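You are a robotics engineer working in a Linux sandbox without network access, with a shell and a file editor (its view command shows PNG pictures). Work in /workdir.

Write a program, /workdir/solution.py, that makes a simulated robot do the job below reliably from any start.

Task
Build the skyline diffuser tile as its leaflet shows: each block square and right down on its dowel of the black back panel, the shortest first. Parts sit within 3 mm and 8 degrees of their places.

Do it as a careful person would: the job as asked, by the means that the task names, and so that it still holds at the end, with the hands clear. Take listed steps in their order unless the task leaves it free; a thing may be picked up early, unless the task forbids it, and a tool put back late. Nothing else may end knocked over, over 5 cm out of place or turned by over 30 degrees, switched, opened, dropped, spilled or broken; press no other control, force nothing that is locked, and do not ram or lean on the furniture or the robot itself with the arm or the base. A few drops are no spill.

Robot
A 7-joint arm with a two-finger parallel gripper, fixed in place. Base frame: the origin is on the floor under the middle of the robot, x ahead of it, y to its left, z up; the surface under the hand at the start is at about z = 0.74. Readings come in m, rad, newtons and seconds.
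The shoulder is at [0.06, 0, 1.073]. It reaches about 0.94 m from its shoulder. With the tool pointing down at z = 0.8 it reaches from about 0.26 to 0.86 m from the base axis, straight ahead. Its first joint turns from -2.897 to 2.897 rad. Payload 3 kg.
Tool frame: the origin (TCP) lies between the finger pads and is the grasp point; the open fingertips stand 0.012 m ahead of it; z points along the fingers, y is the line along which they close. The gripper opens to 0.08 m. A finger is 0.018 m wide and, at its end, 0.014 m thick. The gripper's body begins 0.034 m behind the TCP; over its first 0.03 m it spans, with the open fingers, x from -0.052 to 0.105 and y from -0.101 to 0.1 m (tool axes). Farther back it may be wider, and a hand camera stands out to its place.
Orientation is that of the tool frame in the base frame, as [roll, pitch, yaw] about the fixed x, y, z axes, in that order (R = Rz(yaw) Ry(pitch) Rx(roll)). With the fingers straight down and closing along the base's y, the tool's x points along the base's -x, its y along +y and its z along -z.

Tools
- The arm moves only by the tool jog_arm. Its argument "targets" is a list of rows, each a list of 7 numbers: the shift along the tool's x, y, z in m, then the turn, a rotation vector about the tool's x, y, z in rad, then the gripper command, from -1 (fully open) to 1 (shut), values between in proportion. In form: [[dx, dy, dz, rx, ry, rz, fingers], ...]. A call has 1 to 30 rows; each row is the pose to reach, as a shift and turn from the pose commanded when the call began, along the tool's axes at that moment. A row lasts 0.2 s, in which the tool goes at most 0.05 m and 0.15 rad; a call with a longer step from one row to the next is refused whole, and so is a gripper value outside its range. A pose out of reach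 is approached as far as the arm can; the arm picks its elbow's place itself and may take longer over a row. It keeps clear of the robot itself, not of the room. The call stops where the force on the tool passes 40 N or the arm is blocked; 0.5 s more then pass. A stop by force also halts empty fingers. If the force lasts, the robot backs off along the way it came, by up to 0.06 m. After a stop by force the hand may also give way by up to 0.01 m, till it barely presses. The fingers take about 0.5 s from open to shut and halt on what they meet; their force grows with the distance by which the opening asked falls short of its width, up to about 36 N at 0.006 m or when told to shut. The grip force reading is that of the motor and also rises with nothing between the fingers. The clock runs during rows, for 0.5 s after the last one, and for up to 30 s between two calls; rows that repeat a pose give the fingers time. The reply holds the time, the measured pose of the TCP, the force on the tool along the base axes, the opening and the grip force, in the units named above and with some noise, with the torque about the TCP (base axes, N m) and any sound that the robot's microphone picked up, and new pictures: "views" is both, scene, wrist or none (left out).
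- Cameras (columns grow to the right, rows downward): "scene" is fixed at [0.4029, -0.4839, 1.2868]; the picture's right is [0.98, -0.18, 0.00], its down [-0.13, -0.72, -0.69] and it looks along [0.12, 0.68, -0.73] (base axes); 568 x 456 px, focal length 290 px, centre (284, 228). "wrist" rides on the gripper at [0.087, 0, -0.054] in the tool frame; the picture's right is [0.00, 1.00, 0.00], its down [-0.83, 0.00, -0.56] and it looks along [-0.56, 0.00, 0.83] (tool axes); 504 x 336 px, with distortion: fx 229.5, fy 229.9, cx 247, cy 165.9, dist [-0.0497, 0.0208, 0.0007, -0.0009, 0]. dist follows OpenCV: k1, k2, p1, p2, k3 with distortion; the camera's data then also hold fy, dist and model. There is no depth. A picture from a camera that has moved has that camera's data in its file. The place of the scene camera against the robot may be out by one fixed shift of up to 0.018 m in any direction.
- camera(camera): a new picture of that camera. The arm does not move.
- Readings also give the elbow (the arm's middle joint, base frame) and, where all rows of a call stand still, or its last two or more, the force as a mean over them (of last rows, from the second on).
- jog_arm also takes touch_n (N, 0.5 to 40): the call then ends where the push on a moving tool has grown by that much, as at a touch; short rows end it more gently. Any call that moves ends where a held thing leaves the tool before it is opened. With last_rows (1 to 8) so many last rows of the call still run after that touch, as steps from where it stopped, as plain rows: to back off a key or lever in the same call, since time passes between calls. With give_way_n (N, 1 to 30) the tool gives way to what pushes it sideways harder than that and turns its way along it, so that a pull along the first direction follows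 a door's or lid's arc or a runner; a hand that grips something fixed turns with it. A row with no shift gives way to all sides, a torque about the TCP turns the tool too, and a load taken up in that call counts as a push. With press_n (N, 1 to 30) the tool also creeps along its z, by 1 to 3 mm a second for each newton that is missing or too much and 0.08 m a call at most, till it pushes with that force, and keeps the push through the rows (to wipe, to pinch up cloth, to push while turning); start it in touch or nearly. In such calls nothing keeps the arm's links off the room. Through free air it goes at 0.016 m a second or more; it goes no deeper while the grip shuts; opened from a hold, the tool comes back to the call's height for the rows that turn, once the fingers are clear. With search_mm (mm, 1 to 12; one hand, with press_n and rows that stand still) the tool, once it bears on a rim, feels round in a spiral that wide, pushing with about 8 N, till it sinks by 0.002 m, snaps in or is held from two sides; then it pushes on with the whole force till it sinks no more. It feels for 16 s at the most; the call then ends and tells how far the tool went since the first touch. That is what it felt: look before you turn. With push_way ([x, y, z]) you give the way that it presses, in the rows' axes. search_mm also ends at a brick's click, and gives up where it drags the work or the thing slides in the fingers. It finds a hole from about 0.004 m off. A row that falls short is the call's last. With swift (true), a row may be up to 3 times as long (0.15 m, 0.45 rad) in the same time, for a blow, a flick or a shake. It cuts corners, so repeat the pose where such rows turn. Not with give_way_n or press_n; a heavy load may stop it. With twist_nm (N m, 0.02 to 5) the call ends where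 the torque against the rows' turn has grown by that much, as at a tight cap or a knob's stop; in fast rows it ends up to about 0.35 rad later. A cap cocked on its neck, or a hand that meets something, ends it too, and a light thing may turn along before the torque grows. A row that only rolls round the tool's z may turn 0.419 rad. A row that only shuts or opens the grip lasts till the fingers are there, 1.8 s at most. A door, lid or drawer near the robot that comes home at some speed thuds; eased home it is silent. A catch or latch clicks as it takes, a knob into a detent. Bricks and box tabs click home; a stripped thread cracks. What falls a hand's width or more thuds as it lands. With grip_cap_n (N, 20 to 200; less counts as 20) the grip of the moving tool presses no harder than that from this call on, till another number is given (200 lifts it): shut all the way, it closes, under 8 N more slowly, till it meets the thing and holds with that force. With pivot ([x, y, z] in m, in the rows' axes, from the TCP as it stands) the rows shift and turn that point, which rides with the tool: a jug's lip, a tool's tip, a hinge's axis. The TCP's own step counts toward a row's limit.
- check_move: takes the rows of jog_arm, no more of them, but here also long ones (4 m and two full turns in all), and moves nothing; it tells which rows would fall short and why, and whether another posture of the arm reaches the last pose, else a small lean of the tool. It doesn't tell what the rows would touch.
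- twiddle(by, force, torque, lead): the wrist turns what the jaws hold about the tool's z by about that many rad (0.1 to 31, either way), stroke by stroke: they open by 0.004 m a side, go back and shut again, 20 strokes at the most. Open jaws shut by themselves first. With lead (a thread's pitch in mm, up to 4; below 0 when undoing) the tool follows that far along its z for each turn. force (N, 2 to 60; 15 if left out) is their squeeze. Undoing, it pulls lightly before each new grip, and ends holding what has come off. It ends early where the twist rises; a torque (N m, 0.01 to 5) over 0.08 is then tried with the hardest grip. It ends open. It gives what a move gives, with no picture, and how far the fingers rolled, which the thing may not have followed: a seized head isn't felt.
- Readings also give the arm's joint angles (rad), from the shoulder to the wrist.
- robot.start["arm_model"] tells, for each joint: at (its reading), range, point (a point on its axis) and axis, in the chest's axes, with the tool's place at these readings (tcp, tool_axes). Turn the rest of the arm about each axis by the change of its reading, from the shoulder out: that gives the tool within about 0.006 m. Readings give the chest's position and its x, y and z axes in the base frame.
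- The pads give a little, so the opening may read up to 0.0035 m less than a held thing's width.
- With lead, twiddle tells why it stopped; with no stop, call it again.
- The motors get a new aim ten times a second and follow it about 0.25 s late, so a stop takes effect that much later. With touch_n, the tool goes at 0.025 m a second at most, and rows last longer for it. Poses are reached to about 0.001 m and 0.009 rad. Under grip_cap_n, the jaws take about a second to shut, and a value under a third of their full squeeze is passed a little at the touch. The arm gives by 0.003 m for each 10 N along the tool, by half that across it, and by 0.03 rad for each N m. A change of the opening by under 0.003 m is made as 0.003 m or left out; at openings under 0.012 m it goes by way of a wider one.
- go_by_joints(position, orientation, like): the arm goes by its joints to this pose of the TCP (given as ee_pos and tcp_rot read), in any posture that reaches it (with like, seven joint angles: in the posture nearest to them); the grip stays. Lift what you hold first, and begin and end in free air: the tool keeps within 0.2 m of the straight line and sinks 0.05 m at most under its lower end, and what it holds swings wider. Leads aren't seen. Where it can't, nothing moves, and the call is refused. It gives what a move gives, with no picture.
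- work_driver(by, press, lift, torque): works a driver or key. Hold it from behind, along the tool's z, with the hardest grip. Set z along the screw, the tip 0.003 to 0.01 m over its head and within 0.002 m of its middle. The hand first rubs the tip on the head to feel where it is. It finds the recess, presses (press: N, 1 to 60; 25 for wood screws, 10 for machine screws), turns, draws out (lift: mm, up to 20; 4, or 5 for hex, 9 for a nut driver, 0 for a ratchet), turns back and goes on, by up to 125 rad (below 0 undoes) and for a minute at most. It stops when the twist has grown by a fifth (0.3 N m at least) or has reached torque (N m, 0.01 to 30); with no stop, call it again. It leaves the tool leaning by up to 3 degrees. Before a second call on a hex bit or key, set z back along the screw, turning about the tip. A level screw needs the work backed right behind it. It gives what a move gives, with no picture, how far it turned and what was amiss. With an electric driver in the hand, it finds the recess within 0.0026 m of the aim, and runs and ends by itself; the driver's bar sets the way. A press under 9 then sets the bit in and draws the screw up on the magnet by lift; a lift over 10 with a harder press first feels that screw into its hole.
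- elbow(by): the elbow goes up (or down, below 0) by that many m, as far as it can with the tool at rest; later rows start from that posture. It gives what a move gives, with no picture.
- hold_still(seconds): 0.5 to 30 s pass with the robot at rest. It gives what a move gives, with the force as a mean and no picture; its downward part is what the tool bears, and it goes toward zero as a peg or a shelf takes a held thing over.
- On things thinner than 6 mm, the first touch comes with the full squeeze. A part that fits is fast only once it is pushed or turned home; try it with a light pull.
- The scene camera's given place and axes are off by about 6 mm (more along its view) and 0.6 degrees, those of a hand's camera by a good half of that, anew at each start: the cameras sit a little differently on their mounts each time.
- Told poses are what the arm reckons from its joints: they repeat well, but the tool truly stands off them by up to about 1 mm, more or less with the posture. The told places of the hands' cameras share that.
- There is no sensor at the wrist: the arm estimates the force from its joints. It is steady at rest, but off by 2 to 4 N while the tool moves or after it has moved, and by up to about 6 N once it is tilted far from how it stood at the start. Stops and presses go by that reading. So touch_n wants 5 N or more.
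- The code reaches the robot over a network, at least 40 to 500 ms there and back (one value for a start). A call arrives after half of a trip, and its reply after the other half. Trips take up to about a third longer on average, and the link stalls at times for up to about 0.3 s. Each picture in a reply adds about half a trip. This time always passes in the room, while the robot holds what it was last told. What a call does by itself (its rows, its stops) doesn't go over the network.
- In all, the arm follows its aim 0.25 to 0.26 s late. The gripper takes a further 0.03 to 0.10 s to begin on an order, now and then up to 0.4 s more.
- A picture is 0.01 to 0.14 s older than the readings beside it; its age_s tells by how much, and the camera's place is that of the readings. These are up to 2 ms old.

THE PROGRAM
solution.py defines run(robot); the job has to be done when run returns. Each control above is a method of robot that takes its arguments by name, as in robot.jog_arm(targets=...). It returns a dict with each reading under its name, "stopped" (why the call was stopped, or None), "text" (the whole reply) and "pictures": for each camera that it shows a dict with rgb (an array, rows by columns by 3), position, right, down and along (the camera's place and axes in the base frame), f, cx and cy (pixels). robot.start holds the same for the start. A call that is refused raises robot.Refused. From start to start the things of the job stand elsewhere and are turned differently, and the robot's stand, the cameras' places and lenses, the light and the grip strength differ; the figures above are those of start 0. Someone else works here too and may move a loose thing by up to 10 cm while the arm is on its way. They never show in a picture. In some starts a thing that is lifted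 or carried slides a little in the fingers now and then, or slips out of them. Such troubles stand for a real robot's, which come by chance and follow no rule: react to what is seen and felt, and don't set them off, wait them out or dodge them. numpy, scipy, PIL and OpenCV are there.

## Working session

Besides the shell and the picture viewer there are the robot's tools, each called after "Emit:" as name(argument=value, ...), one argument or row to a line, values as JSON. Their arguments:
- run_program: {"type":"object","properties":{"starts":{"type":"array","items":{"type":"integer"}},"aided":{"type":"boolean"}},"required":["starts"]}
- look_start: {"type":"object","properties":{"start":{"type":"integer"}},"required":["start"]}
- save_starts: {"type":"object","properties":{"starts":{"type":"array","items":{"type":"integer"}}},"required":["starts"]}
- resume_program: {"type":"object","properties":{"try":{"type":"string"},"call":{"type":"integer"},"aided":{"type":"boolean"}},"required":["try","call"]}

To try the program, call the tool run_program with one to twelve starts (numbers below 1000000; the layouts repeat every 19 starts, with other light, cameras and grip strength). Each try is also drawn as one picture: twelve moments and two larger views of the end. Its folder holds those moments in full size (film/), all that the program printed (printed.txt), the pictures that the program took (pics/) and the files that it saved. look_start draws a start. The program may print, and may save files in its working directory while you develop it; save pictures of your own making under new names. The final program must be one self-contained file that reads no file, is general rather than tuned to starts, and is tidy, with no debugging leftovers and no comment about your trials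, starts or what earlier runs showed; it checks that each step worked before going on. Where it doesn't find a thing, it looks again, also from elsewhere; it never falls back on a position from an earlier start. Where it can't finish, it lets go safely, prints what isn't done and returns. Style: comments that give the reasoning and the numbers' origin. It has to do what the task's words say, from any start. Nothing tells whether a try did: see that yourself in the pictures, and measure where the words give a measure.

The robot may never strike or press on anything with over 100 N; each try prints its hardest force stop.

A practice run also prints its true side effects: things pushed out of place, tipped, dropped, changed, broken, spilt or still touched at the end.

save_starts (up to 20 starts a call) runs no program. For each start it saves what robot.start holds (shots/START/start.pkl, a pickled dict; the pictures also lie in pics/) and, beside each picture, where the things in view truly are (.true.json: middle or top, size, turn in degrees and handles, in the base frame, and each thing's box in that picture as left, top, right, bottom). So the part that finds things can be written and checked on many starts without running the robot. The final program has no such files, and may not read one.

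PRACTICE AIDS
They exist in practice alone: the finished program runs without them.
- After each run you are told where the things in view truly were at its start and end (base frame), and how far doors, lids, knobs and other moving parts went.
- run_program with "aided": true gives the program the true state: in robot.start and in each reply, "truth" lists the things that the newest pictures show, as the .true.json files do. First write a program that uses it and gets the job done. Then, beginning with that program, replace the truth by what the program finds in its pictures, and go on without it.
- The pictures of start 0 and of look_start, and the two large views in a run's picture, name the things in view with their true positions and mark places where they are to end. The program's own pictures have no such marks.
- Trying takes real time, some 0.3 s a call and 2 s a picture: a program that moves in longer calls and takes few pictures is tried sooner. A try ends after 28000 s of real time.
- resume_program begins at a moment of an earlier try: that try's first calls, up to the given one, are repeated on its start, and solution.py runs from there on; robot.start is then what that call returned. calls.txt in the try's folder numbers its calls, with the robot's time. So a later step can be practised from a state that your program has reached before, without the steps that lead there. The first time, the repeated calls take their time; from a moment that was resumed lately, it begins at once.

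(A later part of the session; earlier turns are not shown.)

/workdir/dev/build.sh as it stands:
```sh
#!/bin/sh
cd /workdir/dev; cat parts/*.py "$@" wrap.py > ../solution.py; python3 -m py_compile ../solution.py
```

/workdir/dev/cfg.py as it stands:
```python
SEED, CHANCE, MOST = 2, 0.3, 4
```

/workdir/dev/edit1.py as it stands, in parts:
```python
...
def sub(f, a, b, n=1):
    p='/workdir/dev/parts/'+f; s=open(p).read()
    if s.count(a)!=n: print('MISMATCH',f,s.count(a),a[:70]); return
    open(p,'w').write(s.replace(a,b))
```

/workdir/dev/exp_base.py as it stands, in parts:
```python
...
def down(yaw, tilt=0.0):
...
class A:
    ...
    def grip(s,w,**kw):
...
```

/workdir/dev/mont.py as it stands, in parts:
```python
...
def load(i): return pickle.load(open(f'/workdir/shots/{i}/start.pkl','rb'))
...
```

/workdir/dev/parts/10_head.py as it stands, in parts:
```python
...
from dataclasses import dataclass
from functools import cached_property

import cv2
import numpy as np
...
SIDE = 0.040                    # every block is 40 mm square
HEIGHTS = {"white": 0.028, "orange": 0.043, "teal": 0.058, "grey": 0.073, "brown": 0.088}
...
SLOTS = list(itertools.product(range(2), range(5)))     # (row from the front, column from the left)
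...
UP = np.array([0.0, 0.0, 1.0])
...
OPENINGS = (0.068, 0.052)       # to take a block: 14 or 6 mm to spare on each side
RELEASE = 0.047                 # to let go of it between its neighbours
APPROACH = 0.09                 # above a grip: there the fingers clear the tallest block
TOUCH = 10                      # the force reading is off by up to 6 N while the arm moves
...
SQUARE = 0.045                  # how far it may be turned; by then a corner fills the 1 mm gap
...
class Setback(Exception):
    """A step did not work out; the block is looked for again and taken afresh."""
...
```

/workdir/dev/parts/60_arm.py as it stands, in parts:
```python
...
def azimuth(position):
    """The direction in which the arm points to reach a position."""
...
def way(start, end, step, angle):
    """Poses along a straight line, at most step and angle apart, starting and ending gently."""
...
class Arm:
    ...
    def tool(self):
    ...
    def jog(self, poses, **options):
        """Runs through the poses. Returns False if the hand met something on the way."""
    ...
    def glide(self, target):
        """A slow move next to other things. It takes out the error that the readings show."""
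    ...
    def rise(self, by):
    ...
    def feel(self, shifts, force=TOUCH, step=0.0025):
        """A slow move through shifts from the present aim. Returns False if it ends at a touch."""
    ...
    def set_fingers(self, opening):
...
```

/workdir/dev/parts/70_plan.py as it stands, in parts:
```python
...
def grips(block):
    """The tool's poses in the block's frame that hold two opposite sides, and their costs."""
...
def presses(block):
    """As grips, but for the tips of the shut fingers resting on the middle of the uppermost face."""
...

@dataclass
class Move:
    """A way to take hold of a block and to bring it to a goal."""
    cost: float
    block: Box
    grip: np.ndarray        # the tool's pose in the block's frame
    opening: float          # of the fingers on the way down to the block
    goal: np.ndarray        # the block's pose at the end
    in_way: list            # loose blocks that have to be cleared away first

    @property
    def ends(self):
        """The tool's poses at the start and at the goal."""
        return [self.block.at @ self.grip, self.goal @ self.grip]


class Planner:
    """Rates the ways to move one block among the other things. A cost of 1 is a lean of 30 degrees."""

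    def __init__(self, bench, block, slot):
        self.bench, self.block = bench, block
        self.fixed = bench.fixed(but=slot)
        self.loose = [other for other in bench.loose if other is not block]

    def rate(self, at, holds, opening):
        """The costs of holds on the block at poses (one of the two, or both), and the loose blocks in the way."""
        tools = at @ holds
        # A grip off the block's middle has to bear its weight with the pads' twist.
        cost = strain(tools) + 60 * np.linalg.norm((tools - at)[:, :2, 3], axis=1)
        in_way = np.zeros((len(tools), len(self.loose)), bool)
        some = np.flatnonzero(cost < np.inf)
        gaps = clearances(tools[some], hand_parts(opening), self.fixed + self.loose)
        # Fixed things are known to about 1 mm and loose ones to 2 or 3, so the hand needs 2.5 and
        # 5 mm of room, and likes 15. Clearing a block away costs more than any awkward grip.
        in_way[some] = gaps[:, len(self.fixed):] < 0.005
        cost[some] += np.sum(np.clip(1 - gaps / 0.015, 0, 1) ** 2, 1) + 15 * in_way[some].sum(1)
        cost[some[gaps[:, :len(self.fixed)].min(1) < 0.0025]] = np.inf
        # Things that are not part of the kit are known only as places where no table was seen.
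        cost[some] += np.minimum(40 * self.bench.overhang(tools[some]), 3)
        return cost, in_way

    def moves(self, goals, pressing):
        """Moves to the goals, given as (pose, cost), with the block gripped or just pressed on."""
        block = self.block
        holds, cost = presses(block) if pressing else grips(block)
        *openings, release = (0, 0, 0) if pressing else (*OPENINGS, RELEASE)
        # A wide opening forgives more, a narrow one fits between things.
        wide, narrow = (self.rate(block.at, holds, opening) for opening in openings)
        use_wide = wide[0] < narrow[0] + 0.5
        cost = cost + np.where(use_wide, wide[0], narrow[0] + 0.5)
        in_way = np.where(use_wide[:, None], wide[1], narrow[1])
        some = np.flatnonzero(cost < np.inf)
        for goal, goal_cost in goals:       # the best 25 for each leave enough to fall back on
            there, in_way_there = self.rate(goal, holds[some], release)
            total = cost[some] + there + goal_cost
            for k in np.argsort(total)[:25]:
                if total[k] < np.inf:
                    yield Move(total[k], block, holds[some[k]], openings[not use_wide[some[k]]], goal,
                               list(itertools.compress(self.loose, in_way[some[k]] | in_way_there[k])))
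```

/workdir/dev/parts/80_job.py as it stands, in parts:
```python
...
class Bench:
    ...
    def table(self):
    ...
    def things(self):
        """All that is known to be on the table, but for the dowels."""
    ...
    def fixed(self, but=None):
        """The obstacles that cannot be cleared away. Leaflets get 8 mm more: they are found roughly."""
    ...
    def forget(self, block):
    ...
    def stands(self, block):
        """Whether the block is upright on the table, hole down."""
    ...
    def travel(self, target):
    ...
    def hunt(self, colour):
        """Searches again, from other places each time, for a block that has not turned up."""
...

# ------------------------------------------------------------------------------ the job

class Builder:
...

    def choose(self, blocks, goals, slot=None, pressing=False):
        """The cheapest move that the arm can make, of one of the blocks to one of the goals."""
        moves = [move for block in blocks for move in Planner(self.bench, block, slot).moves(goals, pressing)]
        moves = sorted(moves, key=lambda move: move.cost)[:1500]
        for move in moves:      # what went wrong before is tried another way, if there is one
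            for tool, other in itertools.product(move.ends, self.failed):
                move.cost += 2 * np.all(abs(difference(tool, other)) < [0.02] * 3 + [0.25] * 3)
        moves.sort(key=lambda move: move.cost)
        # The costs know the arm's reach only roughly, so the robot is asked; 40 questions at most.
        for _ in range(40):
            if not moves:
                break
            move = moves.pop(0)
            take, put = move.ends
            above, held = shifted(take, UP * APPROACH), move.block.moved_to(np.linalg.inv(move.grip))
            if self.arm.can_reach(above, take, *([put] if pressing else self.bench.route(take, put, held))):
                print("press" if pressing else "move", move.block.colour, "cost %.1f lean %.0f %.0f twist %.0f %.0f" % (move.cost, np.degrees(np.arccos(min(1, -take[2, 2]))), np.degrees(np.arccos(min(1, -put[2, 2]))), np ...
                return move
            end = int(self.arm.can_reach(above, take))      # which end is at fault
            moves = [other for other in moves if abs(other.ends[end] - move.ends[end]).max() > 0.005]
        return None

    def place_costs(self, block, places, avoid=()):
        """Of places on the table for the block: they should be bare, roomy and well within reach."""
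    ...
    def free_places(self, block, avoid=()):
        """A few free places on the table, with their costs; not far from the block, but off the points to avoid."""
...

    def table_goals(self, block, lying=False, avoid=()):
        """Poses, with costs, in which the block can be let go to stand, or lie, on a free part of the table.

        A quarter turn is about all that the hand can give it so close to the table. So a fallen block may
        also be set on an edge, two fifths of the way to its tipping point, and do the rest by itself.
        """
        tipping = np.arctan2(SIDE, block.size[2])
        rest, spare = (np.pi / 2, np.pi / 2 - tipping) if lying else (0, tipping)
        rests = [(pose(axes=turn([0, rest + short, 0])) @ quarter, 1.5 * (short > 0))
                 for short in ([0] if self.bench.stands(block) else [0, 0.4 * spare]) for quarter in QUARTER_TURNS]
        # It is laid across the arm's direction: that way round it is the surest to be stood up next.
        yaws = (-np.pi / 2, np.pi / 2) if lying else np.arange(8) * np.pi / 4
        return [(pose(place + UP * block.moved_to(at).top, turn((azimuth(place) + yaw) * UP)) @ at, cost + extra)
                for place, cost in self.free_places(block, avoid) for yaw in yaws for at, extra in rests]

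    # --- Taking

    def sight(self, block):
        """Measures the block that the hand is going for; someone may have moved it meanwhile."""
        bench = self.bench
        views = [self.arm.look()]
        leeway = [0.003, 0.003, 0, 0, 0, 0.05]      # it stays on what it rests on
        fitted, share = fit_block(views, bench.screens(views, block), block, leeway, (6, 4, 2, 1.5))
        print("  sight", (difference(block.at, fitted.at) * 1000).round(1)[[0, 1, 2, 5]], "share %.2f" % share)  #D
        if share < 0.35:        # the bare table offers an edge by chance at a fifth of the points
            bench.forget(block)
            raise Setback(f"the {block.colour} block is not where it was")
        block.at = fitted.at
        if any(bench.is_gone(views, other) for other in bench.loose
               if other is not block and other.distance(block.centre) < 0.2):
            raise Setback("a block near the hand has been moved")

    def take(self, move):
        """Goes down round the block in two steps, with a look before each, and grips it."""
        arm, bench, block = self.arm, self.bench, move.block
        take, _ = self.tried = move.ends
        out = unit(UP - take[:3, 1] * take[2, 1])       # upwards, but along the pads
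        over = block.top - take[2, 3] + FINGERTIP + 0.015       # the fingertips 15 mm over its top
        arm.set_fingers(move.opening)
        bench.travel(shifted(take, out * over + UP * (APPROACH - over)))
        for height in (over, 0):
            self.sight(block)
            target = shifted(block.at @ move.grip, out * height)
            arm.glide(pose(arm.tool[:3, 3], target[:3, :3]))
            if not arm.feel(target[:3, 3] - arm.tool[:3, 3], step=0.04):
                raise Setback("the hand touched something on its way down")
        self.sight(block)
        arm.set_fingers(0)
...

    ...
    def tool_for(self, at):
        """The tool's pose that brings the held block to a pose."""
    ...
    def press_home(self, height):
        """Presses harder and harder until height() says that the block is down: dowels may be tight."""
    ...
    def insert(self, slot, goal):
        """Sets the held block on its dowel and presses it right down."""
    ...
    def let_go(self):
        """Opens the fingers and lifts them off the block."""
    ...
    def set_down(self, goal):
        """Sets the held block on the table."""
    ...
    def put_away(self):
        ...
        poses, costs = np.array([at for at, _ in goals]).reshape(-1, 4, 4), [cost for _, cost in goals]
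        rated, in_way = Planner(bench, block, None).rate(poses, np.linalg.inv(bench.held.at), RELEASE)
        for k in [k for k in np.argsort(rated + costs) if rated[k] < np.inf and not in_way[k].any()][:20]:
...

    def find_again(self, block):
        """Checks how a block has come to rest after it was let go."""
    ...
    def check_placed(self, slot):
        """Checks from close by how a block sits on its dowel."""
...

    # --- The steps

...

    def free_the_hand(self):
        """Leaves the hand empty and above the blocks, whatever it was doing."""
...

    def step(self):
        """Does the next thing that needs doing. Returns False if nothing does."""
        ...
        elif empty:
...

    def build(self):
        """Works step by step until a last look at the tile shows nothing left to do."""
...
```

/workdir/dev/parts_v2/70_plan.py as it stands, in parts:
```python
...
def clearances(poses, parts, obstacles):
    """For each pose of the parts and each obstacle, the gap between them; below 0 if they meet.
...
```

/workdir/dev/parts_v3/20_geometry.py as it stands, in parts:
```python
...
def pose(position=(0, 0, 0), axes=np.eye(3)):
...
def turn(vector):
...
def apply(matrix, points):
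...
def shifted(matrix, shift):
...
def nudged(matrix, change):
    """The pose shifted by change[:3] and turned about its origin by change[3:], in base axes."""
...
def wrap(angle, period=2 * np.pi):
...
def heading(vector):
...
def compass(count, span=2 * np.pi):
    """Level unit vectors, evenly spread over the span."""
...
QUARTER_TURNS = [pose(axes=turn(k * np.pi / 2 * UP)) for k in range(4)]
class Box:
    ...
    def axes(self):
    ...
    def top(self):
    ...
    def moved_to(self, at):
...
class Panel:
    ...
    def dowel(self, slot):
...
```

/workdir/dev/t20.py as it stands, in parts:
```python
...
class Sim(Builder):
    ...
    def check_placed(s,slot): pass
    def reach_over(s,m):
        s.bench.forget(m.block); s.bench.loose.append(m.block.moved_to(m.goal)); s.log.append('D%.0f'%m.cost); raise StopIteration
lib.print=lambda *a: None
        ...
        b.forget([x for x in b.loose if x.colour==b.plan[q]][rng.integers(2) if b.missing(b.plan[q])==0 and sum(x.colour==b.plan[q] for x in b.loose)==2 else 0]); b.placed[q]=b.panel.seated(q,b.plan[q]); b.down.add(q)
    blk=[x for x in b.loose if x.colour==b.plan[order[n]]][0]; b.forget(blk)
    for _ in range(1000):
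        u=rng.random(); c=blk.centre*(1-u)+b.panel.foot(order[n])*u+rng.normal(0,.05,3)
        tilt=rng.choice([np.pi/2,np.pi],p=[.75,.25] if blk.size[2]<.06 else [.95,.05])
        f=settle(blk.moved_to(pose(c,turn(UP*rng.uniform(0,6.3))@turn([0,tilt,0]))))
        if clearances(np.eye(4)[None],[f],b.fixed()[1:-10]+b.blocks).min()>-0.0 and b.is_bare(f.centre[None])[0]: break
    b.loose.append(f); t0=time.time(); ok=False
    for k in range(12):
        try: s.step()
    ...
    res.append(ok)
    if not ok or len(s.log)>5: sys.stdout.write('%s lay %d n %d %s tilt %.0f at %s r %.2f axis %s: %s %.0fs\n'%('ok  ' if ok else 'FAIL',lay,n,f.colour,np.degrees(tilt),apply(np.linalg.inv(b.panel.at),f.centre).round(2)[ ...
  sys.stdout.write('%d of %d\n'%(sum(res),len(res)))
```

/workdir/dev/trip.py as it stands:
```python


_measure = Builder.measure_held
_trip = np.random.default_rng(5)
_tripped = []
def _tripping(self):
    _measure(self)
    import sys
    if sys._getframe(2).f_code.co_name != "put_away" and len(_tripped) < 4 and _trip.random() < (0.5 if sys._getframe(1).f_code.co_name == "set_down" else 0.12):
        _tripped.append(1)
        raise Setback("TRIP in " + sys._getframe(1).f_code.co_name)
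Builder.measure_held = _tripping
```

```bash
cd /workdir/dev; python3 --version; cp -r parts parts_v4; grep -n "^# ---.* the job" parts/80_job.py; python3 - <<'E'
s=open('/workdir/dev/parts/80_job.py').read()
i=s.index('# ------------------------------------------------------------------------------ the job')
open('/workdir/dev/parts/75_bench.py','w').write(s[:i])
open('/workdir/dev/parts/80_job.py','w').write(s[i:])
E
cat > /tmp/e8.py <<'E'
import sys,re; sys.path.insert(0,'/workdir/dev')
from edit1 import sub
F='80_job.py'; P='70_plan.py'
sub(P,'''@dataclass
class Move:
    """A way to take hold of a block and to bring it to a goal."""
    cost: float
    block: Box
''','''@dataclass
class Task:
    """Any one of some blocks is to come to any one of some goals."""
    action: Callable        # carries out the move that is chosen
    blocks: list
    goals: list             # of (the block's pose, cost)
    slot: tuple = None      # if the goals are on the panel
    pressing: bool = False  # with the fingertips on the block, instead of a grip


@dataclass
class Move:
    """A way to do a task."""
    cost: float
    task: Task
    block: Box
''')
sub('10_head.py','''from functools import cached_property
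''','''from functools import cached_property
from typing import Callable
''')
sub(P,'''    """Rates the ways to move one block among the other things. A cost of 1 is a lean of 30 degrees."""

    def __init__(self, bench, block, slot):
        self.bench, self.block = bench, block
        self.fixed = bench.fixed(but=slot)
        self.loose = [other for other in bench.loose if other is not block]
''','''    """Rates the ways to move one block among the other things. A cost of 1 is a lean of 30 degrees."""

    def __init__(self, bench, block, slot=None, pinned=()):
        self.bench, self.block = bench, block
        self.fixed = bench.fixed(but=slot)
        self.loose = [other for other in bench.loose if other is not block]
        # Clearing a block away costs more than any awkward grip; the pinned ones have to stay.
        self.clearing = [np.inf if other in pinned else 15 for other in self.loose]
''')
sub(P,'''        # 5 mm of room, and likes 15. Clearing a block away costs more than any awkward grip.
''','''        # 5 mm of room, and likes 15.
''')
sub(P,'''np.sum(np.clip(1 - gaps / 0.015, 0, 1) ** 2, 1) + 15 * in_way[some].sum(1)''',
      '''np.sum(np.clip(1 - gaps / 0.015, 0, 1) ** 2, 1) + np.where(in_way[some], self.clearing, 0).sum(1)''')
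sub(P,'''    def moves(self, goals, pressing):
        """Moves to the goals, given as (pose, cost), with the block gripped or just pressed on."""
        block = self.block
        holds, cost = presses(block) if pressing else grips(block)
        *openings, release = (0, 0, 0) if pressing else (*OPENINGS, RELEASE)
''','''    def costs_to_stand_up(self, poses):
        """What it would cost to take the block up again from each pose, with a grip that can stand it upright."""
        holds, cost = grips(self.block)
        leans = np.arccos(np.clip(-holds[:, 2, 2], -1, 1))
        holds, cost = holds[leans < 1], (cost + (leans / 0.5) ** 2)[leans < 1]
        return [min(np.min(cost + self.rate(at, holds, OPENINGS[1])[0]), 40) for at in poses]

    def moves(self, task):
        """The ways to do the task with this block."""
        block = self.block
        holds, cost = presses(block) if task.pressing else grips(block)
        *openings, release = (0, 0, 0) if task.pressing else (*OPENINGS, RELEASE)
''')
sub(P,'''        for goal, goal_cost in goals:       # the best''','''        for goal, goal_cost in task.goals:      # the best''')
sub(P,'''Move(total[k], block, holds''','''Move(total[k], task, block, holds''')

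s=open('/workdir/dev/parts/'+F).read()
def cut(s,a,b,new):
    i=s.index(a); j=s.index(b,i); return s[:i]+new+s[j:]
s=s.replace('''    def choose(self, blocks, goals, slot=None, pressing=False):
        """The cheapest move that the arm can make, of one of the blocks to one of the goals."""
        moves = [move for block in blocks for move in Planner(self.bench, block, slot).moves(goals, pressing)]
''','''    def plan(self, tasks, pinned=()):
        """The move to make now: for the first of the tasks that can be done, or to make room for that one.

        pinned: loose blocks that have to be worked round, as they wait for this move or cannot be shifted.
        """
        for task in tasks:
            stuck = list(pinned)
            while len(stuck) < 4 and (move := self.choose(task, stuck)):
                if not move.in_way:
                    return move
                # The tallest block in the way is set aside first, clear of the hand and the wrist.
                block = max(move.in_way, key=lambda other: other.top)
                avoid = [apply(tool, (0, 0, -back)) for tool in move.ends for back in (0, 0.08, 0.16)]
                if first := self.plan(self.ways_to_shift(block, avoid), stuck + [move.block]):
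                    return first
                stuck.append(block)
        return None

    def choose(self, task, pinned):
        """The cheapest move for the task that the arm can make."""
        moves = [move for block in task.blocks for move in Planner(self.bench, block, task.slot, pinned).moves(task)]
''').replace('[put] if pressing else','[put] if task.pressing else').replace('print("press" if pressing','print("press" if task.pressing')
s=cut(s,'    def table_goals(','    # --- Taking','''    def table_goals(self, block, lying=False, avoid=()):
        """Poses, with costs, in which the block can be let go to stand, or lie, on a free part of the table.

        A quarter turn is about all that the hand can give it so close to the table. So a fallen block may
        also be set on an edge, two fifths of the way to its tipping point, and do the rest by itself.
        """
        tipping = np.arctan2(SIDE, block.size[2])
        rest, spare = (np.pi / 2, np.pi / 2 - tipping) if lying else (0, tipping)
        shorts = [0] if self.bench.stands(block) else [0, 0.4 * spare]
        rests = [(pose(axes=turn([0, rest + short, 0])) @ quarter, 1.5 * (short > 0))
                 for short in shorts for quarter in QUARTER_TURNS]
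        rests = [(shifted(at, UP * block.moved_to(at).top), extra) for at, extra in rests]
        sites = [(pose(place, turn((azimuth(place) + yaw) * UP)), cost)
                 for place, cost in self.free_places(block, avoid) for yaw in np.arange(8) * np.pi / 4]
        if lying:       # it is laid where it is easy to stand up next
            later = Planner(self.bench, block).costs_to_stand_up([site @ rests[0][0] for site, _ in sites])
            sites = [(site, cost + more) for (site, cost), more in zip(sites, later)]
        return [(site @ at, cost + extra) for site, cost in sites for at, extra in rests]

    def drag_goals(self, block, avoid):
        """Poses, with costs, to which the block can be slid."""
        bench = self.bench
        pulls = 0.07 * compass(12)      # enough to make room for a finger and for the hand's lean
        costs, _ = self.place_costs(block, (block.centre + pulls) * (1, 1, 0) + UP * bench.table, avoid)
        others = [box for box in bench.fixed()[1:] + bench.loose if box is not block]
        goals = []
        for pull, cost in zip(pulls, costs):
            passed = np.array([pose(share * pull) for share in (0.3, 0.6, 1)])
            blocked = clearances(passed, [block], others).min(1) < -0.002       # it may touch something now
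            again = sum(np.linalg.norm(block.centre + pull - place) < 0.05 for place in self.dead_ends)
            goals.append((shifted(block.at, pull), cost + 3 * blocked.sum() + 4 * again))
        return goals

    def ways_to_shift(self, block, avoid=()):
        """Tasks that stand a block on a free part of the table, or lead up to that; the most direct first."""
        yield Task(self.carry, [block], self.table_goals(block, False, avoid))
        if not self.bench.stands(block):        # one upside down, or hemmed in, is first laid elsewhere
            yield Task(self.carry, [block], self.table_goals(block, True, [*avoid, block.centre]))
        yield Task(self.drag, [block], self.drag_goals(block, avoid), pressing=True)

    def ways_to_fill(self, slot, blocks):
        """Tasks that set one of the blocks into the slot; or, if no one grip suits both ends, shift it first."""
        seated = self.bench.panel.seated(slot, blocks[0].colour)
        yield Task(self.fill, blocks, [(seated.at @ quarter, 0) for quarter in QUARTER_TURNS], slot)
        for block in blocks:
            yield from self.ways_to_shift(block)

    def way_to_mend(self, slot):
        """The task of turning a block square on its dowel; or, if it is square, of pressing it down."""
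        block = self.bench.placed[slot]
        turned = wrap(heading(block.axes[:, 0]) - self.bench.panel.yaw, np.pi / 2)
        goals = [(nudged(block.at, np.r_[0, 0, 0, -turned * UP]), 0)]
        if abs(turned) > SQUARE:
            return Task(self.square_up, [block], goals, slot)
        return Task(self.press_down, [block], goals, slot, pressing=True)

''')
s=cut(s,'    # --- The steps','    def free_the_hand','''    # --- The actions

    def fill(self, move):
        """Sets a block into its slot."""
        slot = move.task.slot
        self.take(move)
        self.insert(slot, move.goal)
        self.bench.placed[slot] = self.bench.panel.seated(slot, move.block.colour)
        self.let_go()
        self.check_placed(slot)

    def carry(self, move):
        """Brings a block to another place on the table."""
        self.take(move)
        self.set_down(move.goal)

    def square_up(self, move):
        """Turns a block on its dowel."""
        self.take(move)
        with suppress(Setback):     # the picture will tell how far it has turned
            self.arm.glide(self.tool_for(move.goal))
        self.let_go()
        self.check_placed(move.task.slot)

    def reach_over(self, move):
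        """Brings the shut fingers over the block that they are to press on."""
        self.bench.travel(shifted(move.ends[0], UP * APPROACH))
        self.sight(move.block)
        self.arm.set_fingers(0)
        self.arm.glide(shifted(move.ends[0], UP * 0.02))

    def press_down(self, move):
        """Presses a block right down on its dowel with the fingertips."""
        arm, bench, slot = self.arm, self.bench, move.task.slot
        self.reach_over(move)
        seated = (bench.panel.seated(slot, move.block.colour).at @ move.grip)[2, 3]
        if self.press_home(lambda: arm.tool[2, 3] - seated):
            bench.down.add(slot)
        arm.rise(0.06)
        arm.set_fingers(RELEASE)
        self.check_placed(slot)

    def drag(self, move):
        """Draws a block that no grip can take towards the open, with the fingertips on its top."""
        arm, block = self.arm, move.block
        self.dead_ends.append(block.centre)
        self.reach_over(move)
        arm.feel(-UP * 0.04)
        arm.jog(way(arm.aim, shifted(arm.aim, move.goal[:3, 3] - block.centre), 0.008, 0.1),
                press_n=TOUCH, push_way=(-arm.aim[2, :3]).tolist())
        arm.aim = arm.tool
        arm.rise(0.06)
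        arm.set_fingers(OPENINGS[0])
        self.bench.forget(block)
        self.find_again(block.moved_to(move.goal))

    # --- The order of the work

''')
s=cut(s,'    def step(self):','    def build(self)','''    def do(self, tasks, blocks):
        """Makes one move towards one of the tasks, which are about these blocks."""
        move = self.plan(tasks)
        if move is None:
            for block in blocks:        # they may have been seen wrongly
                self.bench.forget(block)
            raise Setback(f"no way was found to get at the {blocks[0].colour} block")
        self.tried = move.ends
        move.task.action(move)
        self.tried = []

    def step(self):
        """Does the next thing that needs doing. Returns False if nothing does."""
        bench = self.bench
        fallen = sorted((block for block in bench.loose if not bench.stands(block)), key=lambda block: -block.top)
        faulty = [slot for slot in bench.placed if bench.faulty(slot) and self.repairs[slot] < 4]
        empty = [slot for slot in SLOTS if slot not in bench.placed]
        if fallen:      # these first, the uppermost first: one may lie across the dowels or on another
            self.do((task for block in fallen for task in self.ways_to_shift(block)), fallen)
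        elif faulty:
            self.repairs[faulty[0]] += 1
            self.do([self.way_to_mend(faulty[0])], [bench.placed[faulty[0]]])
        elif empty:
            slot = min(empty, key=lambda slot: HEIGHTS[bench.plan[slot]])       # the shortest first
            blocks = [block for block in bench.loose if block.colour == bench.plan[slot]]
            if blocks:
                self.do(self.ways_to_fill(slot, blocks), blocks)
            else:
                bench.hunt(bench.plan[slot])
        return bool(fallen or faulty or empty)

''')
s=s.replace("take, _ = self.tried = move.ends","take, _ = move.ends").replace("Planner(bench, block, None).rate","Planner(bench, block).rate")
open('/workdir/dev/parts/'+F,'w').write(s)
E
python3 /tmp/e8.py; ./build.sh; python3 - <<'E'
s=open('/workdir/dev/t20.py').read()
s=s.replace("    def reach_over(s,m):\n        s.bench.forget","    def drag(s,m):\n        s.dead_ends.append(m.block.centre); s.bench.forget").replace("; raise StopIteration","")
# several fallen blocks
s=s.replace("    blk=[x for x in b.loose if x.colour==b.plan[order[n]]][0]; b.forget(blk)\n    for _ in range(1000):","""    blk=[x for x in b.loose if x.colour==b.plan[order[n]]][0]; K=int(sys.argv[3]) if len(sys.argv)>3 else 1
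    for blk in [blk]+[b.loose[k] for k in rng.permutation(len(b.loose)) if b.loose[k] is not blk][:K-1]:
     b.forget(blk); first=f if blk.colour!=b.plan[order[n]] and K>1 and 'f' in dir() and any(x is f for x in b.loose) else None
     for _ in range(1000):""")
s=s.replace("        tilt=rng.choice","        if first: c=first.centre+rng.normal(0,.08,3)\n        tilt=rng.choice")
s=s.replace("    b.loose.append(f); t0=time.time()","     b.loose.append(f)\n    t0=time.time()").replace("range(12):","range(25):").replace("len(s.log)>5","len(s.log)>4+3*K")
open('/workdir/dev/t20.py','w').write(s)
E
export OMP_NUM_THREADS=1 OPENBLAS_NUM_THREADS=1; (timeout 540 python3 t20.py 1 30 3 > /tmp/a1.txt 2>&1 &) ; timeout 540 python3 t20.py 3 45 2 > /tmp/a2.txt 2>&1; sleep 10; cat /tmp/a1.txt /tmp/a2.txt | cut -c1-220
```

```text
Python 3.13.15
366:# ------------------------------------------------------------------------------ the job
30 of 30
45 of 45
```

```bash
cd /workdir/dev; export OMP_NUM_THREADS=1 OPENBLAS_NUM_THREADS=1; (timeout 540 python3 t20.py 11 70 3 > /tmp/a1.txt 2>&1 &) ; timeout 540 python3 t20.py 13 150 1 > /tmp/a2.txt 2>&1; sleep 25; cat /tmp/a1.txt /tmp/a2.txt | cut -c1-220; ./build.sh cfg.py trip.py drop.py; for s in 9 18; do echo "== $s"; ./brief.sh ../runs/022_start$s | cut -c1-170 | sed -E 's/\| holes [^|]*//; s/ examine/ ex/' | head -70; done
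```

```text
FAIL lay 4 n 3 grey tilt 90 at [ 0.25 -0.24] r 0.75 axis [ 1.  -0.2]: gS2 bS2 bS3 tL16 oS7 tS9 no way was found to get at the grey block 18s
FAIL lay 15 n 5 teal tilt 180 at [0.21 0.23] r 0.86 axis [0. 0.]: no way was found to get at the teal block 1s
FAIL lay 7 n 1 white tilt 180 at [0.21 0.18] r 0.91 axis [ 0. -0.]: no way was found to get at the white block 1s
148 of 150
== 9
 w5.9 w7.0 o1.8 o2.4 t0.5
>> TRIP in insert.
 put away [0.448 0.315 0.769] [0. 0. 1.] 0.8
 ex teal [0.449 0.315 0.769] 4 | found teal [0.447 0.313 0.769 ] [-0. 0. 1.] 0.78 t1.7 t2.9
>> the teal block is not where it was.
 ex teal [0.244 0.74 0.769] 4 | found teal [0.244 0.739 0.769 ] [0. 0. 1.] 0.61 t4.0 g0.9
>> the block slipped out of the fingers.
 gone? brown [0.212 0.642 0.784] 0.14 2.0
 ex grey [0.182 0.576 0.777] 4 | found grey [0.182 0.575 0.776] [-0. -0. 1.] 0.67
 ex brown [0.268 0.711 0.76 ] 4 | tumbled 0.42 | found brown [0.250 0.686 0.76 ] [0.66 0.75 0. ] 0.45 P:b3.4
 ex brown [0.19 0.651 0.76 ] 4 | tumbled 0.48 | found brown [0.189 0.651 0.76 ] [0.66 0.75 0. ] 0.49 b21.3!grey g2.0
>> TRIP in set_down.
 put away [0.448 0.315 0.777] [0. 0. 1.] 0.9
 ex grey [0.448 0.316 0.777] 4
 gone? brown [0.19 0.652 0.76 ] 0.4 0.74 | found grey [0.447 0.315 0.776] [-0. 0. 1.] 0.63
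 ex brown [0.208 0.675 0.76 ] 4 | tumbled 0.37 | found brown [0.190 0.652 0.76 ] [0.66 0.75 0. ] 0.49 b5.7
>> TRIP in set_down.
 put away [0.118 0.555 0.76 ] [-0.99 0.1 0. ] 6.2
 ex brown [0.118 0.556 0.76 ] 4 | tumbled 0.5 | found brown [0.119 0.555 0.759] [-0.99 0.1 -0. ] 0.5 b12.0/L40,50
>> the block slipped out of the fingers.
 ex brown [0.046 0.555 0.76 ] 4 | tumbled 0.53 | found brown [0.074 0.555 0.759] [-0.99 -0.15 -0.01] 0.53 b12.7/L41,50#1
 slid? [-1.6, 0.5, 0.0, 2.1, 95.3, -1.1] share 0.89
 ex brown [0.118 0.555 0.787] 4 | tumbled 0.36 | found brown [0.114 0.553 0.784 ] [ 0. -0. 1.] 0.4 g1.0
DROP at row 6 of 20
>> the block slipped out of the fingers.
 ex grey [0.449 0.316 0.777] 4 | found grey [0.449 0.315 0.776] [-0. 0. 1.] 0.68 g1.8
>> the block slipped out of the fingers.
 ex grey [0.472 0.402 0.76 ] 4 | tumbled 0.44 | found grey [0.463 0.382 0.76 ] [0.55 0.84 0. ] 0.46 g9.2/L30,49
 ex grey [0.448 0.316 0.778] 4 | found grey [0.443 0.322 0.776] [-0. 0. 1.] 0.61 g3.3
DROP at row 9 of 18
>> the block slipped out of the fingers.
 ex grey [0.523 0.333 0.76 ] 4 | tumbled 0.51 | found grey [0.502 0.328 0.76 ] [-0.94 -0.35 -0.01] 0.51 g11.4/L20,59
DROP at row 8 of 20
>> the block slipped out of the fingers.
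 ex grey [0.484 0.303 0.76 ] 4 | tumbled 0.42 | found grey [0.460 0.301 0.759] [-0.97 -0.25 -0. ] 0.42 g10.9/L20,59
>> TRIP in set_down.
 put away [0.448 0.315 0.76 ] [-0.63 0.78 0. ] 5.3
 ex grey [0.449 0.316 0.758] 4 | tumbled 0.49 | found grey [0.447 0.316 0.76 ] [-0.63 0.78 -0. ] 0.56 g7.9/L40,39
 ex grey [0.448 0.315 0.778] 4 | found grey [0.442 0.321 0.776] [-0. 0. 1.] 0.62 g3.4 g1.7 b0.6 b0.7
10 of 10 blocks are on their dowels.
== 18
 w4.6
>> the white block is not where it was.
 ex white [0.499 0.285 0.754] 4 | tumbled 0.5 | found white [0.498 0.285 0.754 ] [-0. 0. 1.] 0.54 w8.1 w24.5/L30,30!orange o2.9
 ex orange [ 0.379 -0.246 0.762] 4 | found orange [ 0.379 -0.245 0.761] [-0. 0. 1.] 0.65 w8.5/L30,30 o1.5 o2.3
>> the block slipped out of the fingers.
 ex orange [ 0.638 -0.33 0.762] 4 | found orange [ 0.637 -0.330 0.761] [0. 0. 1.] 0.64 o4.2
DROP at row 3 of 20
>> the block slipped out of the fingers.
 ex orange [ 0.653 -0.391 0.762] 4 | tumbled 0.54 | found orange [ 0.655 -0.392 0.76 ] [ 0.37 -0.93 0. ] 0.56 P:o6.3
 ex orange [ 0.585 -0.392 0.76 ] 4 | tumbled 0.55 | found orange [ 0.584 -0.391 0.76 ] [ 0.37 -0.93 0. ] 0.57 o4.9
DROP at row 2 of 20
>> the block slipped out of the fingers.
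 ex orange [ 0.58 -0.394 0.762] 4 | tumbled 0.52 | found orange [ 0.581 -0.395 0.76 ] [ 0.52 -0.85 0. ] 0.57 o5.7
>> TRIP in set_down.
 put away [ 0.53 -0.275 0.76 ] [0.51 0.86 0. ] 4.2
 ex orange [ 0.53 -0.276 0.76 ] 4 | found orange [ 0.530 -0.275 0.76 ] [ 0.51 0.86 -0. ] 0.68 o7.7/L20,53
>> TRIP in set_down.
 put away [ 0.53 -0.275 0.76 ] [-0.51 -0.86 0. ] 4.4
 ex orange [ 0.53 -0.276 0.76 ] 4 | found orange [ 0.528 -0.276 0.76 ] [-0.5 -0.86 0. ] 0.64 o8.1/L30,43
>> TRIP in set_down.
 put away [ 0.53 -0.305 0.766] [-0.06 0.29 0.96] 4.6
 ex orange [ 0.53 -0.306 0.767] 4 | found orange [ 0.532 -0.316 0.761] [ 0. -0. 1.] 0.67 o1.4
>> TRIP in insert.
 put away [ 0.53 -0.275 0.762] [0. 0. 1.] 1.0
 ex orange [ 0.53 -0.275 0.761] 4 | found orange [ 0.529 -0.274 0.761] [-0. 0. 1.] 0.64 o1.4 t0.5
DROP at row 9 of 19
>> the block slipped out of the fingers.
 ex teal [ 0.443 -0.161 0.76 ] 4 | found teal [ 0.447 -0.157 0.76 ] [-0.86 -0.51 -0. ] 0.74 t9.6/L20,56
DROP at row 3 of 20
>> the block slipped out of the fingers.
 ex teal [ 0.443 -0.161 0.76 ] 4 | found teal [ 0.448 -0.156 0.76 ] [-0.86 -0.51 -0. ] 0.66 t11.7/L20,56
 ex teal [ 0.439 -0.216 0.771] 4 | found teal [ 0.441 -0.221 0.769 ] [-0. 0. 1.] 0.82 t1.4 t5.6
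>> the block slipped out of the fingers.
 unwound [ 0.3 -0.5 0. 2.4 0. 1.3 0. ]
 ex teal [0.605 0.247 0.76 ] 4 | found teal [0.610 0.235 0.76 ] [-0.77 0.63 -0. ] 0.79 t11.7/L30,46
 ex teal [ 0.44 -0.215 0.772] 4 | found teal [ 0.443 -0.215 0.769 ] [0. 0. 1.] 0.82 t0.5 g4.7 g4.8 b0.6 b1.0
>> the block slipped out of the fingers.
 ex brown [0.902 0.292 0.76 ] 0
 ex brown [ 0.902 -0.341 0.76 ] 0
 ex brown [ 0.854 -0.308 0.76 ] 1
 ex brown [0.353 0.331 0.76 ] 2 | tumbled 0.05
 ex brown [ 0.627 -0.154 0.74 ] 4 | tumbled 0.49 | found brown [ 0.658 -0.219 0.76 ] [ 0.44 -0.9 0. ] 0.53 b14.5/L40,14
 ex brown [ 0.439 -0.216 0.766] 4 | tumbled 0.58 | found brown [ 0.434 -0.223 0.760] [-0.49 -0.87 0. ] 0.58 b9.5/L20,60
 ex brown [ 0.44 -0.216 0.786] 4 | found brown [ 0.447 -0.219 0.784 ] [ 0. -0. 1.] 0.64 b0.8
>> the block slipped out of the fingers.
 ex brown [ 0.447 -0.219 0.784] 4 | tumbled 0.61 | found brown [ 0.447 -0.219 0.784] [-0. 0. 1.] 0.61 b1.3
10 of 10 blocks are on their dowels.
```

```bash
cd /workdir/dev; python3 - <<'E'
import pickle
log=pickle.load(open('../runs/022_start18/log.pkl','rb'))
print([(i,r['stopped'][:90]) for i,(n,kw,r) in enumerate(log) if r.get('stopped') and ('limit' in r['stopped'] or 'blocked' in r['stopped'])])
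print([i for i,(n,kw,r) in enumerate(log) if n=='go_by_joints'])
E
```

```text
[(469, 'stopped in row 1: the force on the tool passed its limit at 40 N (the readings are from af')]
[773]
```

```bash
cd /workdir/dev; python3 tr.py ../runs/022_start18 464 474; python3 tr.py ../runs/022_start18 762 775;  grep -B3 -A3 "pressed 38" ../runs/022_start18/printed.txt | head -20
```

```text
464 jog_a 3 t834 [ 0.528 -0.278  0.807] z [ 0.25  0.43 -0.86] [-0.7  0.5  0.   2.1  0.8  0.7 -2.3] w0.068 [-3  2  1]  
466 jog_a 3 t836 [ 0.528 -0.278  0.807] z [ 0.25  0.43 -0.86] [-0.7  0.5  0.   2.1  0.8  0.7 -2.3] w0.068 [-3  2  1]  
467 jog_a 2 t838 [ 0.529 -0.279  0.77 ] z [ 0.25  0.43 -0.86] [-0.7  0.6  0.1  2.1  0.8  0.7 -2.4] w0.068 [-2 -1 -1]  
469 jog_a 3 t840 [ 0.529 -0.279  0.77 ] z [ 0.25  0.43 -0.86] [-0.7  0.6  0.1  2.1  0.8  0.7 -2.4] w0.040 [-2 -2 -2] stopped in row 1: the force on the tool  
470 jog_a 20 t845 [ 0.535 -0.355  0.89 ] z [-0.38 -0.51 -0.77] [-0.1  0.5 -0.4  2.  -0.6  0.9 -1. ] w0.040 [0 1 1]  
471 jog_a 8 t847 [ 0.535 -0.359  0.803] z [-0.42 -0.53 -0.74] [-0.1  0.7 -0.4  1.9 -0.6  0.9 -0.9] w0.040 [ 2  0 -1]  
472 elbow 0 t848 [ 0.535 -0.359  0.804] z [-0.42 -0.53 -0.74] [-0.2  0.7 -0.3  1.9 -0.7  0.9 -0.8] w0.040 [ 0  0 -1]  SHORT
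762 jog_a 3 t1365 [0.658 0.198 0.885] z [ 0.15  0.09 -0.99] [-2.3 -0.5  2.6  2.   0.5  0.6 -0.5] w0.068 [-1  0  0]  
763 jog_a 3 t1368 [0.659 0.195 0.825] z [ 0.15  0.09 -0.99] [-2.2 -0.7  2.6  2.   0.8  0.5 -0.7] w0.068 [-2  1  0]  
765 jog_a 3 t1370 [0.659 0.195 0.825] z [ 0.15  0.08 -0.98] [-2.2 -0.7  2.5  2.   0.8  0.5 -0.7] w0.068 [-1  0 -2]  
766 jog_a 2 t1372 [0.659 0.196 0.795] z [ 0.15  0.08 -0.98] [-2.2 -0.8  2.5  2.   0.9  0.5 -0.8] w0.068 [-1  0  0]  
768 jog_a 3 t1375 [0.659 0.196 0.795] z [ 0.15  0.08 -0.98] [-2.2 -0.8  2.5  2.   0.9  0.5 -0.8] w0.040 [0 1 0]  
769 jog_a 20 t1376 [0.659 0.195 0.901] z [ 0.16  0.08 -0.98] [-2.  -0.6  2.3  2.   0.7  0.7 -0.7] w0.000 [-1  1  0] stopped in row 5: the held thing left th 
770 jog_a 3 t1378 [0.659 0.196 0.9  ] z [ 0.15  0.08 -0.99] [-2.  -0.6  2.3  2.   0.7  0.7 -0.7] w0.052 [-1  1 -1]  
771 jog_a 3 t1379 [0.659 0.196 0.9  ] z [ 0.15  0.08 -0.99] [-2.  -0.6  2.3  2.   0.7  0.7 -0.7] w0.052 [-1  1 -1]  
772 jog_a 17 t1384 [0.659 0.195 1.09 ] z [ 0.16  0.08 -0.98] [-1.8 -0.3  2.   1.9  0.4  1.  -0.4] w0.052 [-2  1  0]  
773 go_by 0 t1388 [0.427 0.139 1.14 ] z [-0. -0. -1.] [ 0.3 -0.5  0.   2.4  0.   1.3  0. ] w0.052 [0 1 0]  
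```

Emit:
run_program(
  starts=[7,3,4,15,10,16],
  aided=true,
)

```text
start 7: the program ran to its end; ended at 1338 s after 816 calls; force stops 0; side effects: none; picture: runs/023_start7/film.png
truly, at the start (base frame, m): white diffuser block middle [0.361, 0.801, 0.754], turned -63.0 degrees; white diffuser block middle [0.378, 0.438, 0.754], turned 113.0 degrees; orange diffuser block middle [0.521, 0.343, 0.762], turned -7.0 degrees; orange diffuser block middle [0.293, 0.469, 0.762], turned -31.0 degrees; teal diffuser block middle [0.357, 0.692, 0.769], turned 129.0 degrees; teal diffuser block middle [0.374, 0.329, 0.769], turned 44.0 degrees; grey diffuser block middle [0.65, 0.297, 0.777], turned 18.0 degrees; grey diffuser block middle [0.16, 0.483, 0.777], turned -152.0 degrees; brown diffuser block middle [0.566, 0.493, 0.784], turned -33.0 degrees; brown diffuser block middle [0.256, 0.579, 0.784], turned 46.0 degrees
truly, at the end (base frame, m): white diffuser block middle [0.442, 0.563, 0.766], turned -45.0 degrees; white diffuser block middle [0.355, 0.592, 0.766], turned 44.0 degrees; orange diffuser block middle [0.471, 0.533, 0.774], turned 135.0 degrees; orange diffuser block middle [0.384, 0.562, 0.774], turned -45.0 degrees; teal diffuser block middle [0.443, 0.505, 0.781], turned 45.0 degrees; teal diffuser block middle [0.385, 0.621, 0.781], turned 135.0 degrees; grey diffuser block middle [0.414, 0.533, 0.789], turned 134.0 degrees; grey diffuser block middle [0.5, 0.504, 0.789], turned -135.0 degrees; brown diffuser block middle [0.413, 0.591, 0.796], turned -45.0 degrees; brown diffuser block middle [0.47, 0.475, 0.796], turned 45.0 degrees; diffuser leaflet middle [0.626, 0.647, 0.873], turned -42.0 degrees

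start 3: the program ran to its end; ended at 1388 s after 842 calls; force stops 0; side effects: none; picture: runs/023_start3/film.png
truly, at the start (base frame, m): white diffuser block middle [0.566, 0.321, 0.754], turned 24.0 degrees; white diffuser block middle [0.438, 0.16, 0.754], turned 101.0 degrees; orange diffuser block middle [0.483, -0.061, 0.762], turned 172.0 degrees; orange diffuser block middle [0.375, 0.137, 0.762], turned -85.0 degrees; teal diffuser block middle [0.65, 0.366, 0.769], turned -65.0 degrees; teal diffuser block middle [0.461, 0.022, 0.769], turned -108.0 degrees; grey diffuser block middle [0.65, -0.072, 0.777], turned -95.0 degrees; grey diffuser block middle [0.354, 0.218, 0.777], turned -36.0 degrees; brown diffuser block middle [0.556, -0.061, 0.784], turned 97.0 degrees; brown diffuser block middle [0.382, 0.338, 0.784], turned 148.0 degrees; red scrap tray middle [0.38, -0.305, 0.752], turned -90.0 degrees; microphone capsule middle [0.59, -0.345, 0.753], turned -90.0 degrees; microphone sleeve middle [0.59, -0.425, 0.77], turned -90.0 degrees
truly, at the end (base frame, m): white diffuser block middle [0.52, 0.216, 0.766], turned 89.0 degrees; white diffuser block middle [0.56, 0.135, 0.766], turned 180.0 degrees; orange diffuser block middle [0.561, 0.094, 0.774], turned 90.0 degrees; orange diffuser block middle [0.519, 0.176, 0.774], turned 90.0 degrees; teal diffuser block middle [0.561, 0.217, 0.781], turned -90.0 degrees; teal diffuser block middle [0.519, 0.094, 0.781], turned -90.0 degrees; grey diffuser block middle [0.561, 0.053, 0.789], turned -90.0 degrees; grey diffuser block middle [0.519, 0.135, 0.789], turned -89.0 degrees; brown diffuser block middle [0.519, 0.053, 0.796], turned 90.0 degrees; brown diffuser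 block middle [0.56, 0.176, 0.796], turned 90.0 degrees; diffuser leaflet middle [0.823, 0.114, 0.873], turned -95.0 degrees

start 4: the program ran to its end; ended at 1488 s after 859 calls; force stops 0; side effects: none; picture: runs/023_start4/film.png
truly, at the start (base frame, m): white diffuser block middle [0.63, 0.247, 0.754], turned 1.0 degrees; white diffuser block middle [0.432, 0.099, 0.754], turned -88.0 degrees; orange diffuser block middle [0.712, -0.107, 0.762], turned -12.0 degrees; orange diffuser block middle [0.413, 0.176, 0.762], turned -112.0 degrees; teal diffuser block middle [0.712, 0.176, 0.769], turned -30.0 degrees; teal diffuser block middle [0.44, -0.062, 0.769], turned -97.0 degrees; grey diffuser block middle [0.537, -0.14, 0.777], turned -70.0 degrees; grey diffuser block middle [0.359, 0.107, 0.777], turned -102.0 degrees; brown diffuser block middle [0.668, -0.039, 0.784], turned -104.0 degrees; brown diffuser block middle [0.508, 0.228, 0.784], turned 52.0 degrees
truly, at the end (base frame, m): white diffuser block middle [0.561, 0.086, 0.766], turned -90.0 degrees; white diffuser block middle [0.52, 0.167, 0.766], turned 0.0 degrees; orange diffuser block middle [0.56, 0.044, 0.774], turned -91.0 degrees; orange diffuser block middle [0.52, 0.127, 0.774], turned 90.0 degrees; teal diffuser block middle [0.56, 0.168, 0.781], turned 90.0 degrees; teal diffuser block middle [0.519, 0.043, 0.781], turned -90.0 degrees; grey diffuser block middle [0.52, 0.084, 0.789], turned 0.0 degrees; grey diffuser block middle [0.561, 0.004, 0.789], turned -90.0 degrees; brown diffuser block middle [0.56, 0.126, 0.796], turned -90.0 degrees; brown diffuser block middle [0.519, 0.003, 0.796], turned 90.0 degrees; diffuser leaflet middle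 [0.86, 0.147, 0.873], turned -91.0 degrees

start 15: the program ran to its end; ended at 1249 s after 753 calls; force stops 0; side effects: none; picture: runs/023_start15/film.png
truly, at the start (base frame, m): white diffuser block middle [0.147, 0.674, 0.754], turned -131.0 degrees; white diffuser block middle [0.298, 0.389, 0.754], turned -50.0 degrees; orange diffuser block middle [0.548, 0.254, 0.762], turned 1.0 degrees; orange diffuser block middle [0.209, 0.492, 0.762], turned -76.0 degrees; teal diffuser block middle [0.256, 0.751, 0.769], turned 176.0 degrees; teal diffuser block middle [0.287, 0.267, 0.769], turned -11.0 degrees; grey diffuser block middle [0.593, 0.354, 0.777], turned -14.0 degrees; grey diffuser block middle [0.11, 0.408, 0.777], turned 133.0 degrees; brown diffuser block middle [0.432, 0.329, 0.784], turned -93.0 degrees; brown diffuser block middle [0.033, 0.53, 0.784], turned -25.0 degrees; red scrap tray middle [0.52, 0.088, 0.752], turned -45.0 degrees; diffuser leaflet middle [0.505, 0.635, 0.873], turned -43.0 degrees; microphone capsule middle [0.697, 0.209, 0.753], turned -45.0 degrees; microphone sleeve middle [0.753, 0.152, 0.77], turned -45.0 degrees
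truly, at the end (base frame, m): white diffuser block middle [0.336, 0.527, 0.766], turned 45.0 degrees; white diffuser block middle [0.248, 0.556, 0.766], turned 135.0 degrees; orange diffuser block middle [0.365, 0.499, 0.774], turned -135.0 degrees; orange diffuser block middle [0.279, 0.527, 0.774], turned -45.0 degrees; teal diffuser block middle [0.278, 0.585, 0.781], turned -135.0 degrees; teal diffuser block middle [0.336, 0.469, 0.781], turned -45.0 degrees; grey diffuser block middle [0.394, 0.469, 0.789], turned -45.0 degrees; grey diffuser block middle [0.308, 0.498, 0.789], turned -136.0 degrees; brown diffuser block middle [0.365, 0.44, 0.796], turned -134.0 degrees; brown diffuser block middle [0.307, 0.556, 0.796], turned -45.0 degrees; diffuser leaflet middle [0.505, 0.635, 0.873], turned -43.0 degrees

start 10: the program ran to its end; ended at 1170 s after 748 calls; force stops 0; side effects: none; picture: runs/023_start10/film.png
truly, at the start (base frame, m): white diffuser block middle [0.581, 0.232, 0.754], turned -102.0 degrees; white diffuser block middle [0.408, -0.008, 0.754], turned -71.0 degrees; orange diffuser block middle [0.563, -0.212, 0.762], turned -80.0 degrees; orange diffuser block middle [0.427, 0.065, 0.762], turned 53.0 degrees; teal diffuser block middle [0.683, 0.232, 0.769], turned -114.0 degrees; teal diffuser block middle [0.486, -0.17, 0.769], turned -21.0 degrees; grey diffuser block middle [0.644, -0.221, 0.777], turned 44.0 degrees; grey diffuser block middle [0.342, 0.107, 0.777], turned -180.0 degrees; brown diffuser block middle [0.69, 0.016, 0.784], turned -87.0 degrees; brown diffuser block middle [0.457, 0.267, 0.784], turned 30.0 degrees
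truly, at the end (base frame, m): white diffuser block middle [0.561, 0.035, 0.766], turned -90.0 degrees; white diffuser block middle [0.519, 0.116, 0.766], turned -90.0 degrees; orange diffuser block middle [0.56, -0.007, 0.774], turned -90.0 degrees; orange diffuser block middle [0.52, 0.075, 0.774], turned 90.0 degrees; teal diffuser block middle [0.56, 0.116, 0.781], turned 180.0 degrees; teal diffuser block middle [0.519, -0.006, 0.781], turned -90.0 degrees; grey diffuser block middle [0.56, -0.047, 0.789], turned 0.0 degrees; grey diffuser block middle [0.52, 0.035, 0.789], turned -89.0 degrees; brown diffuser block middle [0.519, -0.047, 0.796], turned -90.0 degrees; brown diffuser block middle [0.56, 0.075, 0.796], turned -90.0 degrees; diffuser leaflet middle [0.839, -0.044, 0.873], turned -91.0 degrees

start 16: the program ran to its end; ended at 1338 s after 700 calls; force stops 1, the hardest at 40 N; side effects: none; picture: runs/023_start16/film.png
truly, at the start (base frame, m): white diffuser block middle [0.682, 0.187, 0.754], turned -51.0 degrees; white diffuser block middle [0.375, -0.021, 0.754], turned 159.0 degrees; orange diffuser block middle [0.433, -0.273, 0.762], turned -76.0 degrees; orange diffuser block middle [0.42, -0.09, 0.762], turned 175.0 degrees; teal diffuser block middle [0.552, 0.144, 0.769], turned -173.0 degrees; teal diffuser block middle [0.459, -0.183, 0.769], turned 151.0 degrees; grey diffuser block middle [0.644, -0.256, 0.777], turned -29.0 degrees; grey diffuser block middle [0.355, 0.17, 0.777], turned 155.0 degrees; brown diffuser block middle [0.583, -0.162, 0.784], turned -135.0 degrees; brown diffuser block middle [0.473, 0.166, 0.784], turned -61.0 degrees; red scrap tray middle [0.38, -0.455, 0.752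], turned -90.0 degrees
truly, at the end (base frame, m): white diffuser block middle [0.561, -0.015, 0.766], turned -90.0 degrees; white diffuser block middle [0.519, 0.067, 0.766], turned -90.0 degrees; orange diffuser block middle [0.519, 0.026, 0.774], turned -180.0 degrees; orange diffuser block middle [0.561, -0.056, 0.774], turned 0.0 degrees; teal diffuser block middle [0.56, 0.066, 0.781], turned -180.0 degrees; teal diffuser block middle [0.52, -0.056, 0.781], turned 180.0 degrees; grey diffuser block middle [0.52, -0.016, 0.789], turned -92.0 degrees; grey diffuser block middle [0.561, -0.098, 0.789], turned -90.0 degrees; brown diffuser block middle [0.519, -0.098, 0.796], turned -90.0 degrees; brown diffuser block middle [0.56, 0.026, 0.796], turned 0.0 degrees; diffuser leaflet middle [0.823, -0.086, 0.873], turned -99.0 degrees
```

```bash
cd /workdir; for i in 7 26; do grep -h -o '"[^"]*leaflet[^}]*}' shots/$i/pics/*.true.json 2>/dev/null | cut -c1-250; done; python3 - <<'E'
import json,glob
for i in range(38):
    for f in glob.glob(f'/workdir/shots/{i}/pics/*.true.json'):
        d=json.load(open(f)); d=d if isinstance(d,list) else d.get('things',d)
        for t in d:
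            if 'leaflet' in str(t.get('name','')): print(i,i%19,f[-16:-10],t.get('middle'),t.get('turn', t.get('turned')),t.get('size'))
E
```

```text
2 2 _wrist None None [0.42, 0.193, 0.265]
2 2 _scene None None [0.42, 0.193, 0.265]
5 5 _wrist None None [0.42, 0.193, 0.265]
5 5 _scene None None [0.42, 0.193, 0.265]
8 8 _wrist None None [0.42, 0.193, 0.265]
8 8 _scene None None [0.42, 0.193, 0.265]
15 15 _wrist None None [0.42, 0.193, 0.265]
15 15 _scene None None [0.42, 0.193, 0.265]
35 16 _wrist None None [0.42, 0.193, 0.265]
35 16 _scene None None [0.42, 0.193, 0.265]
```

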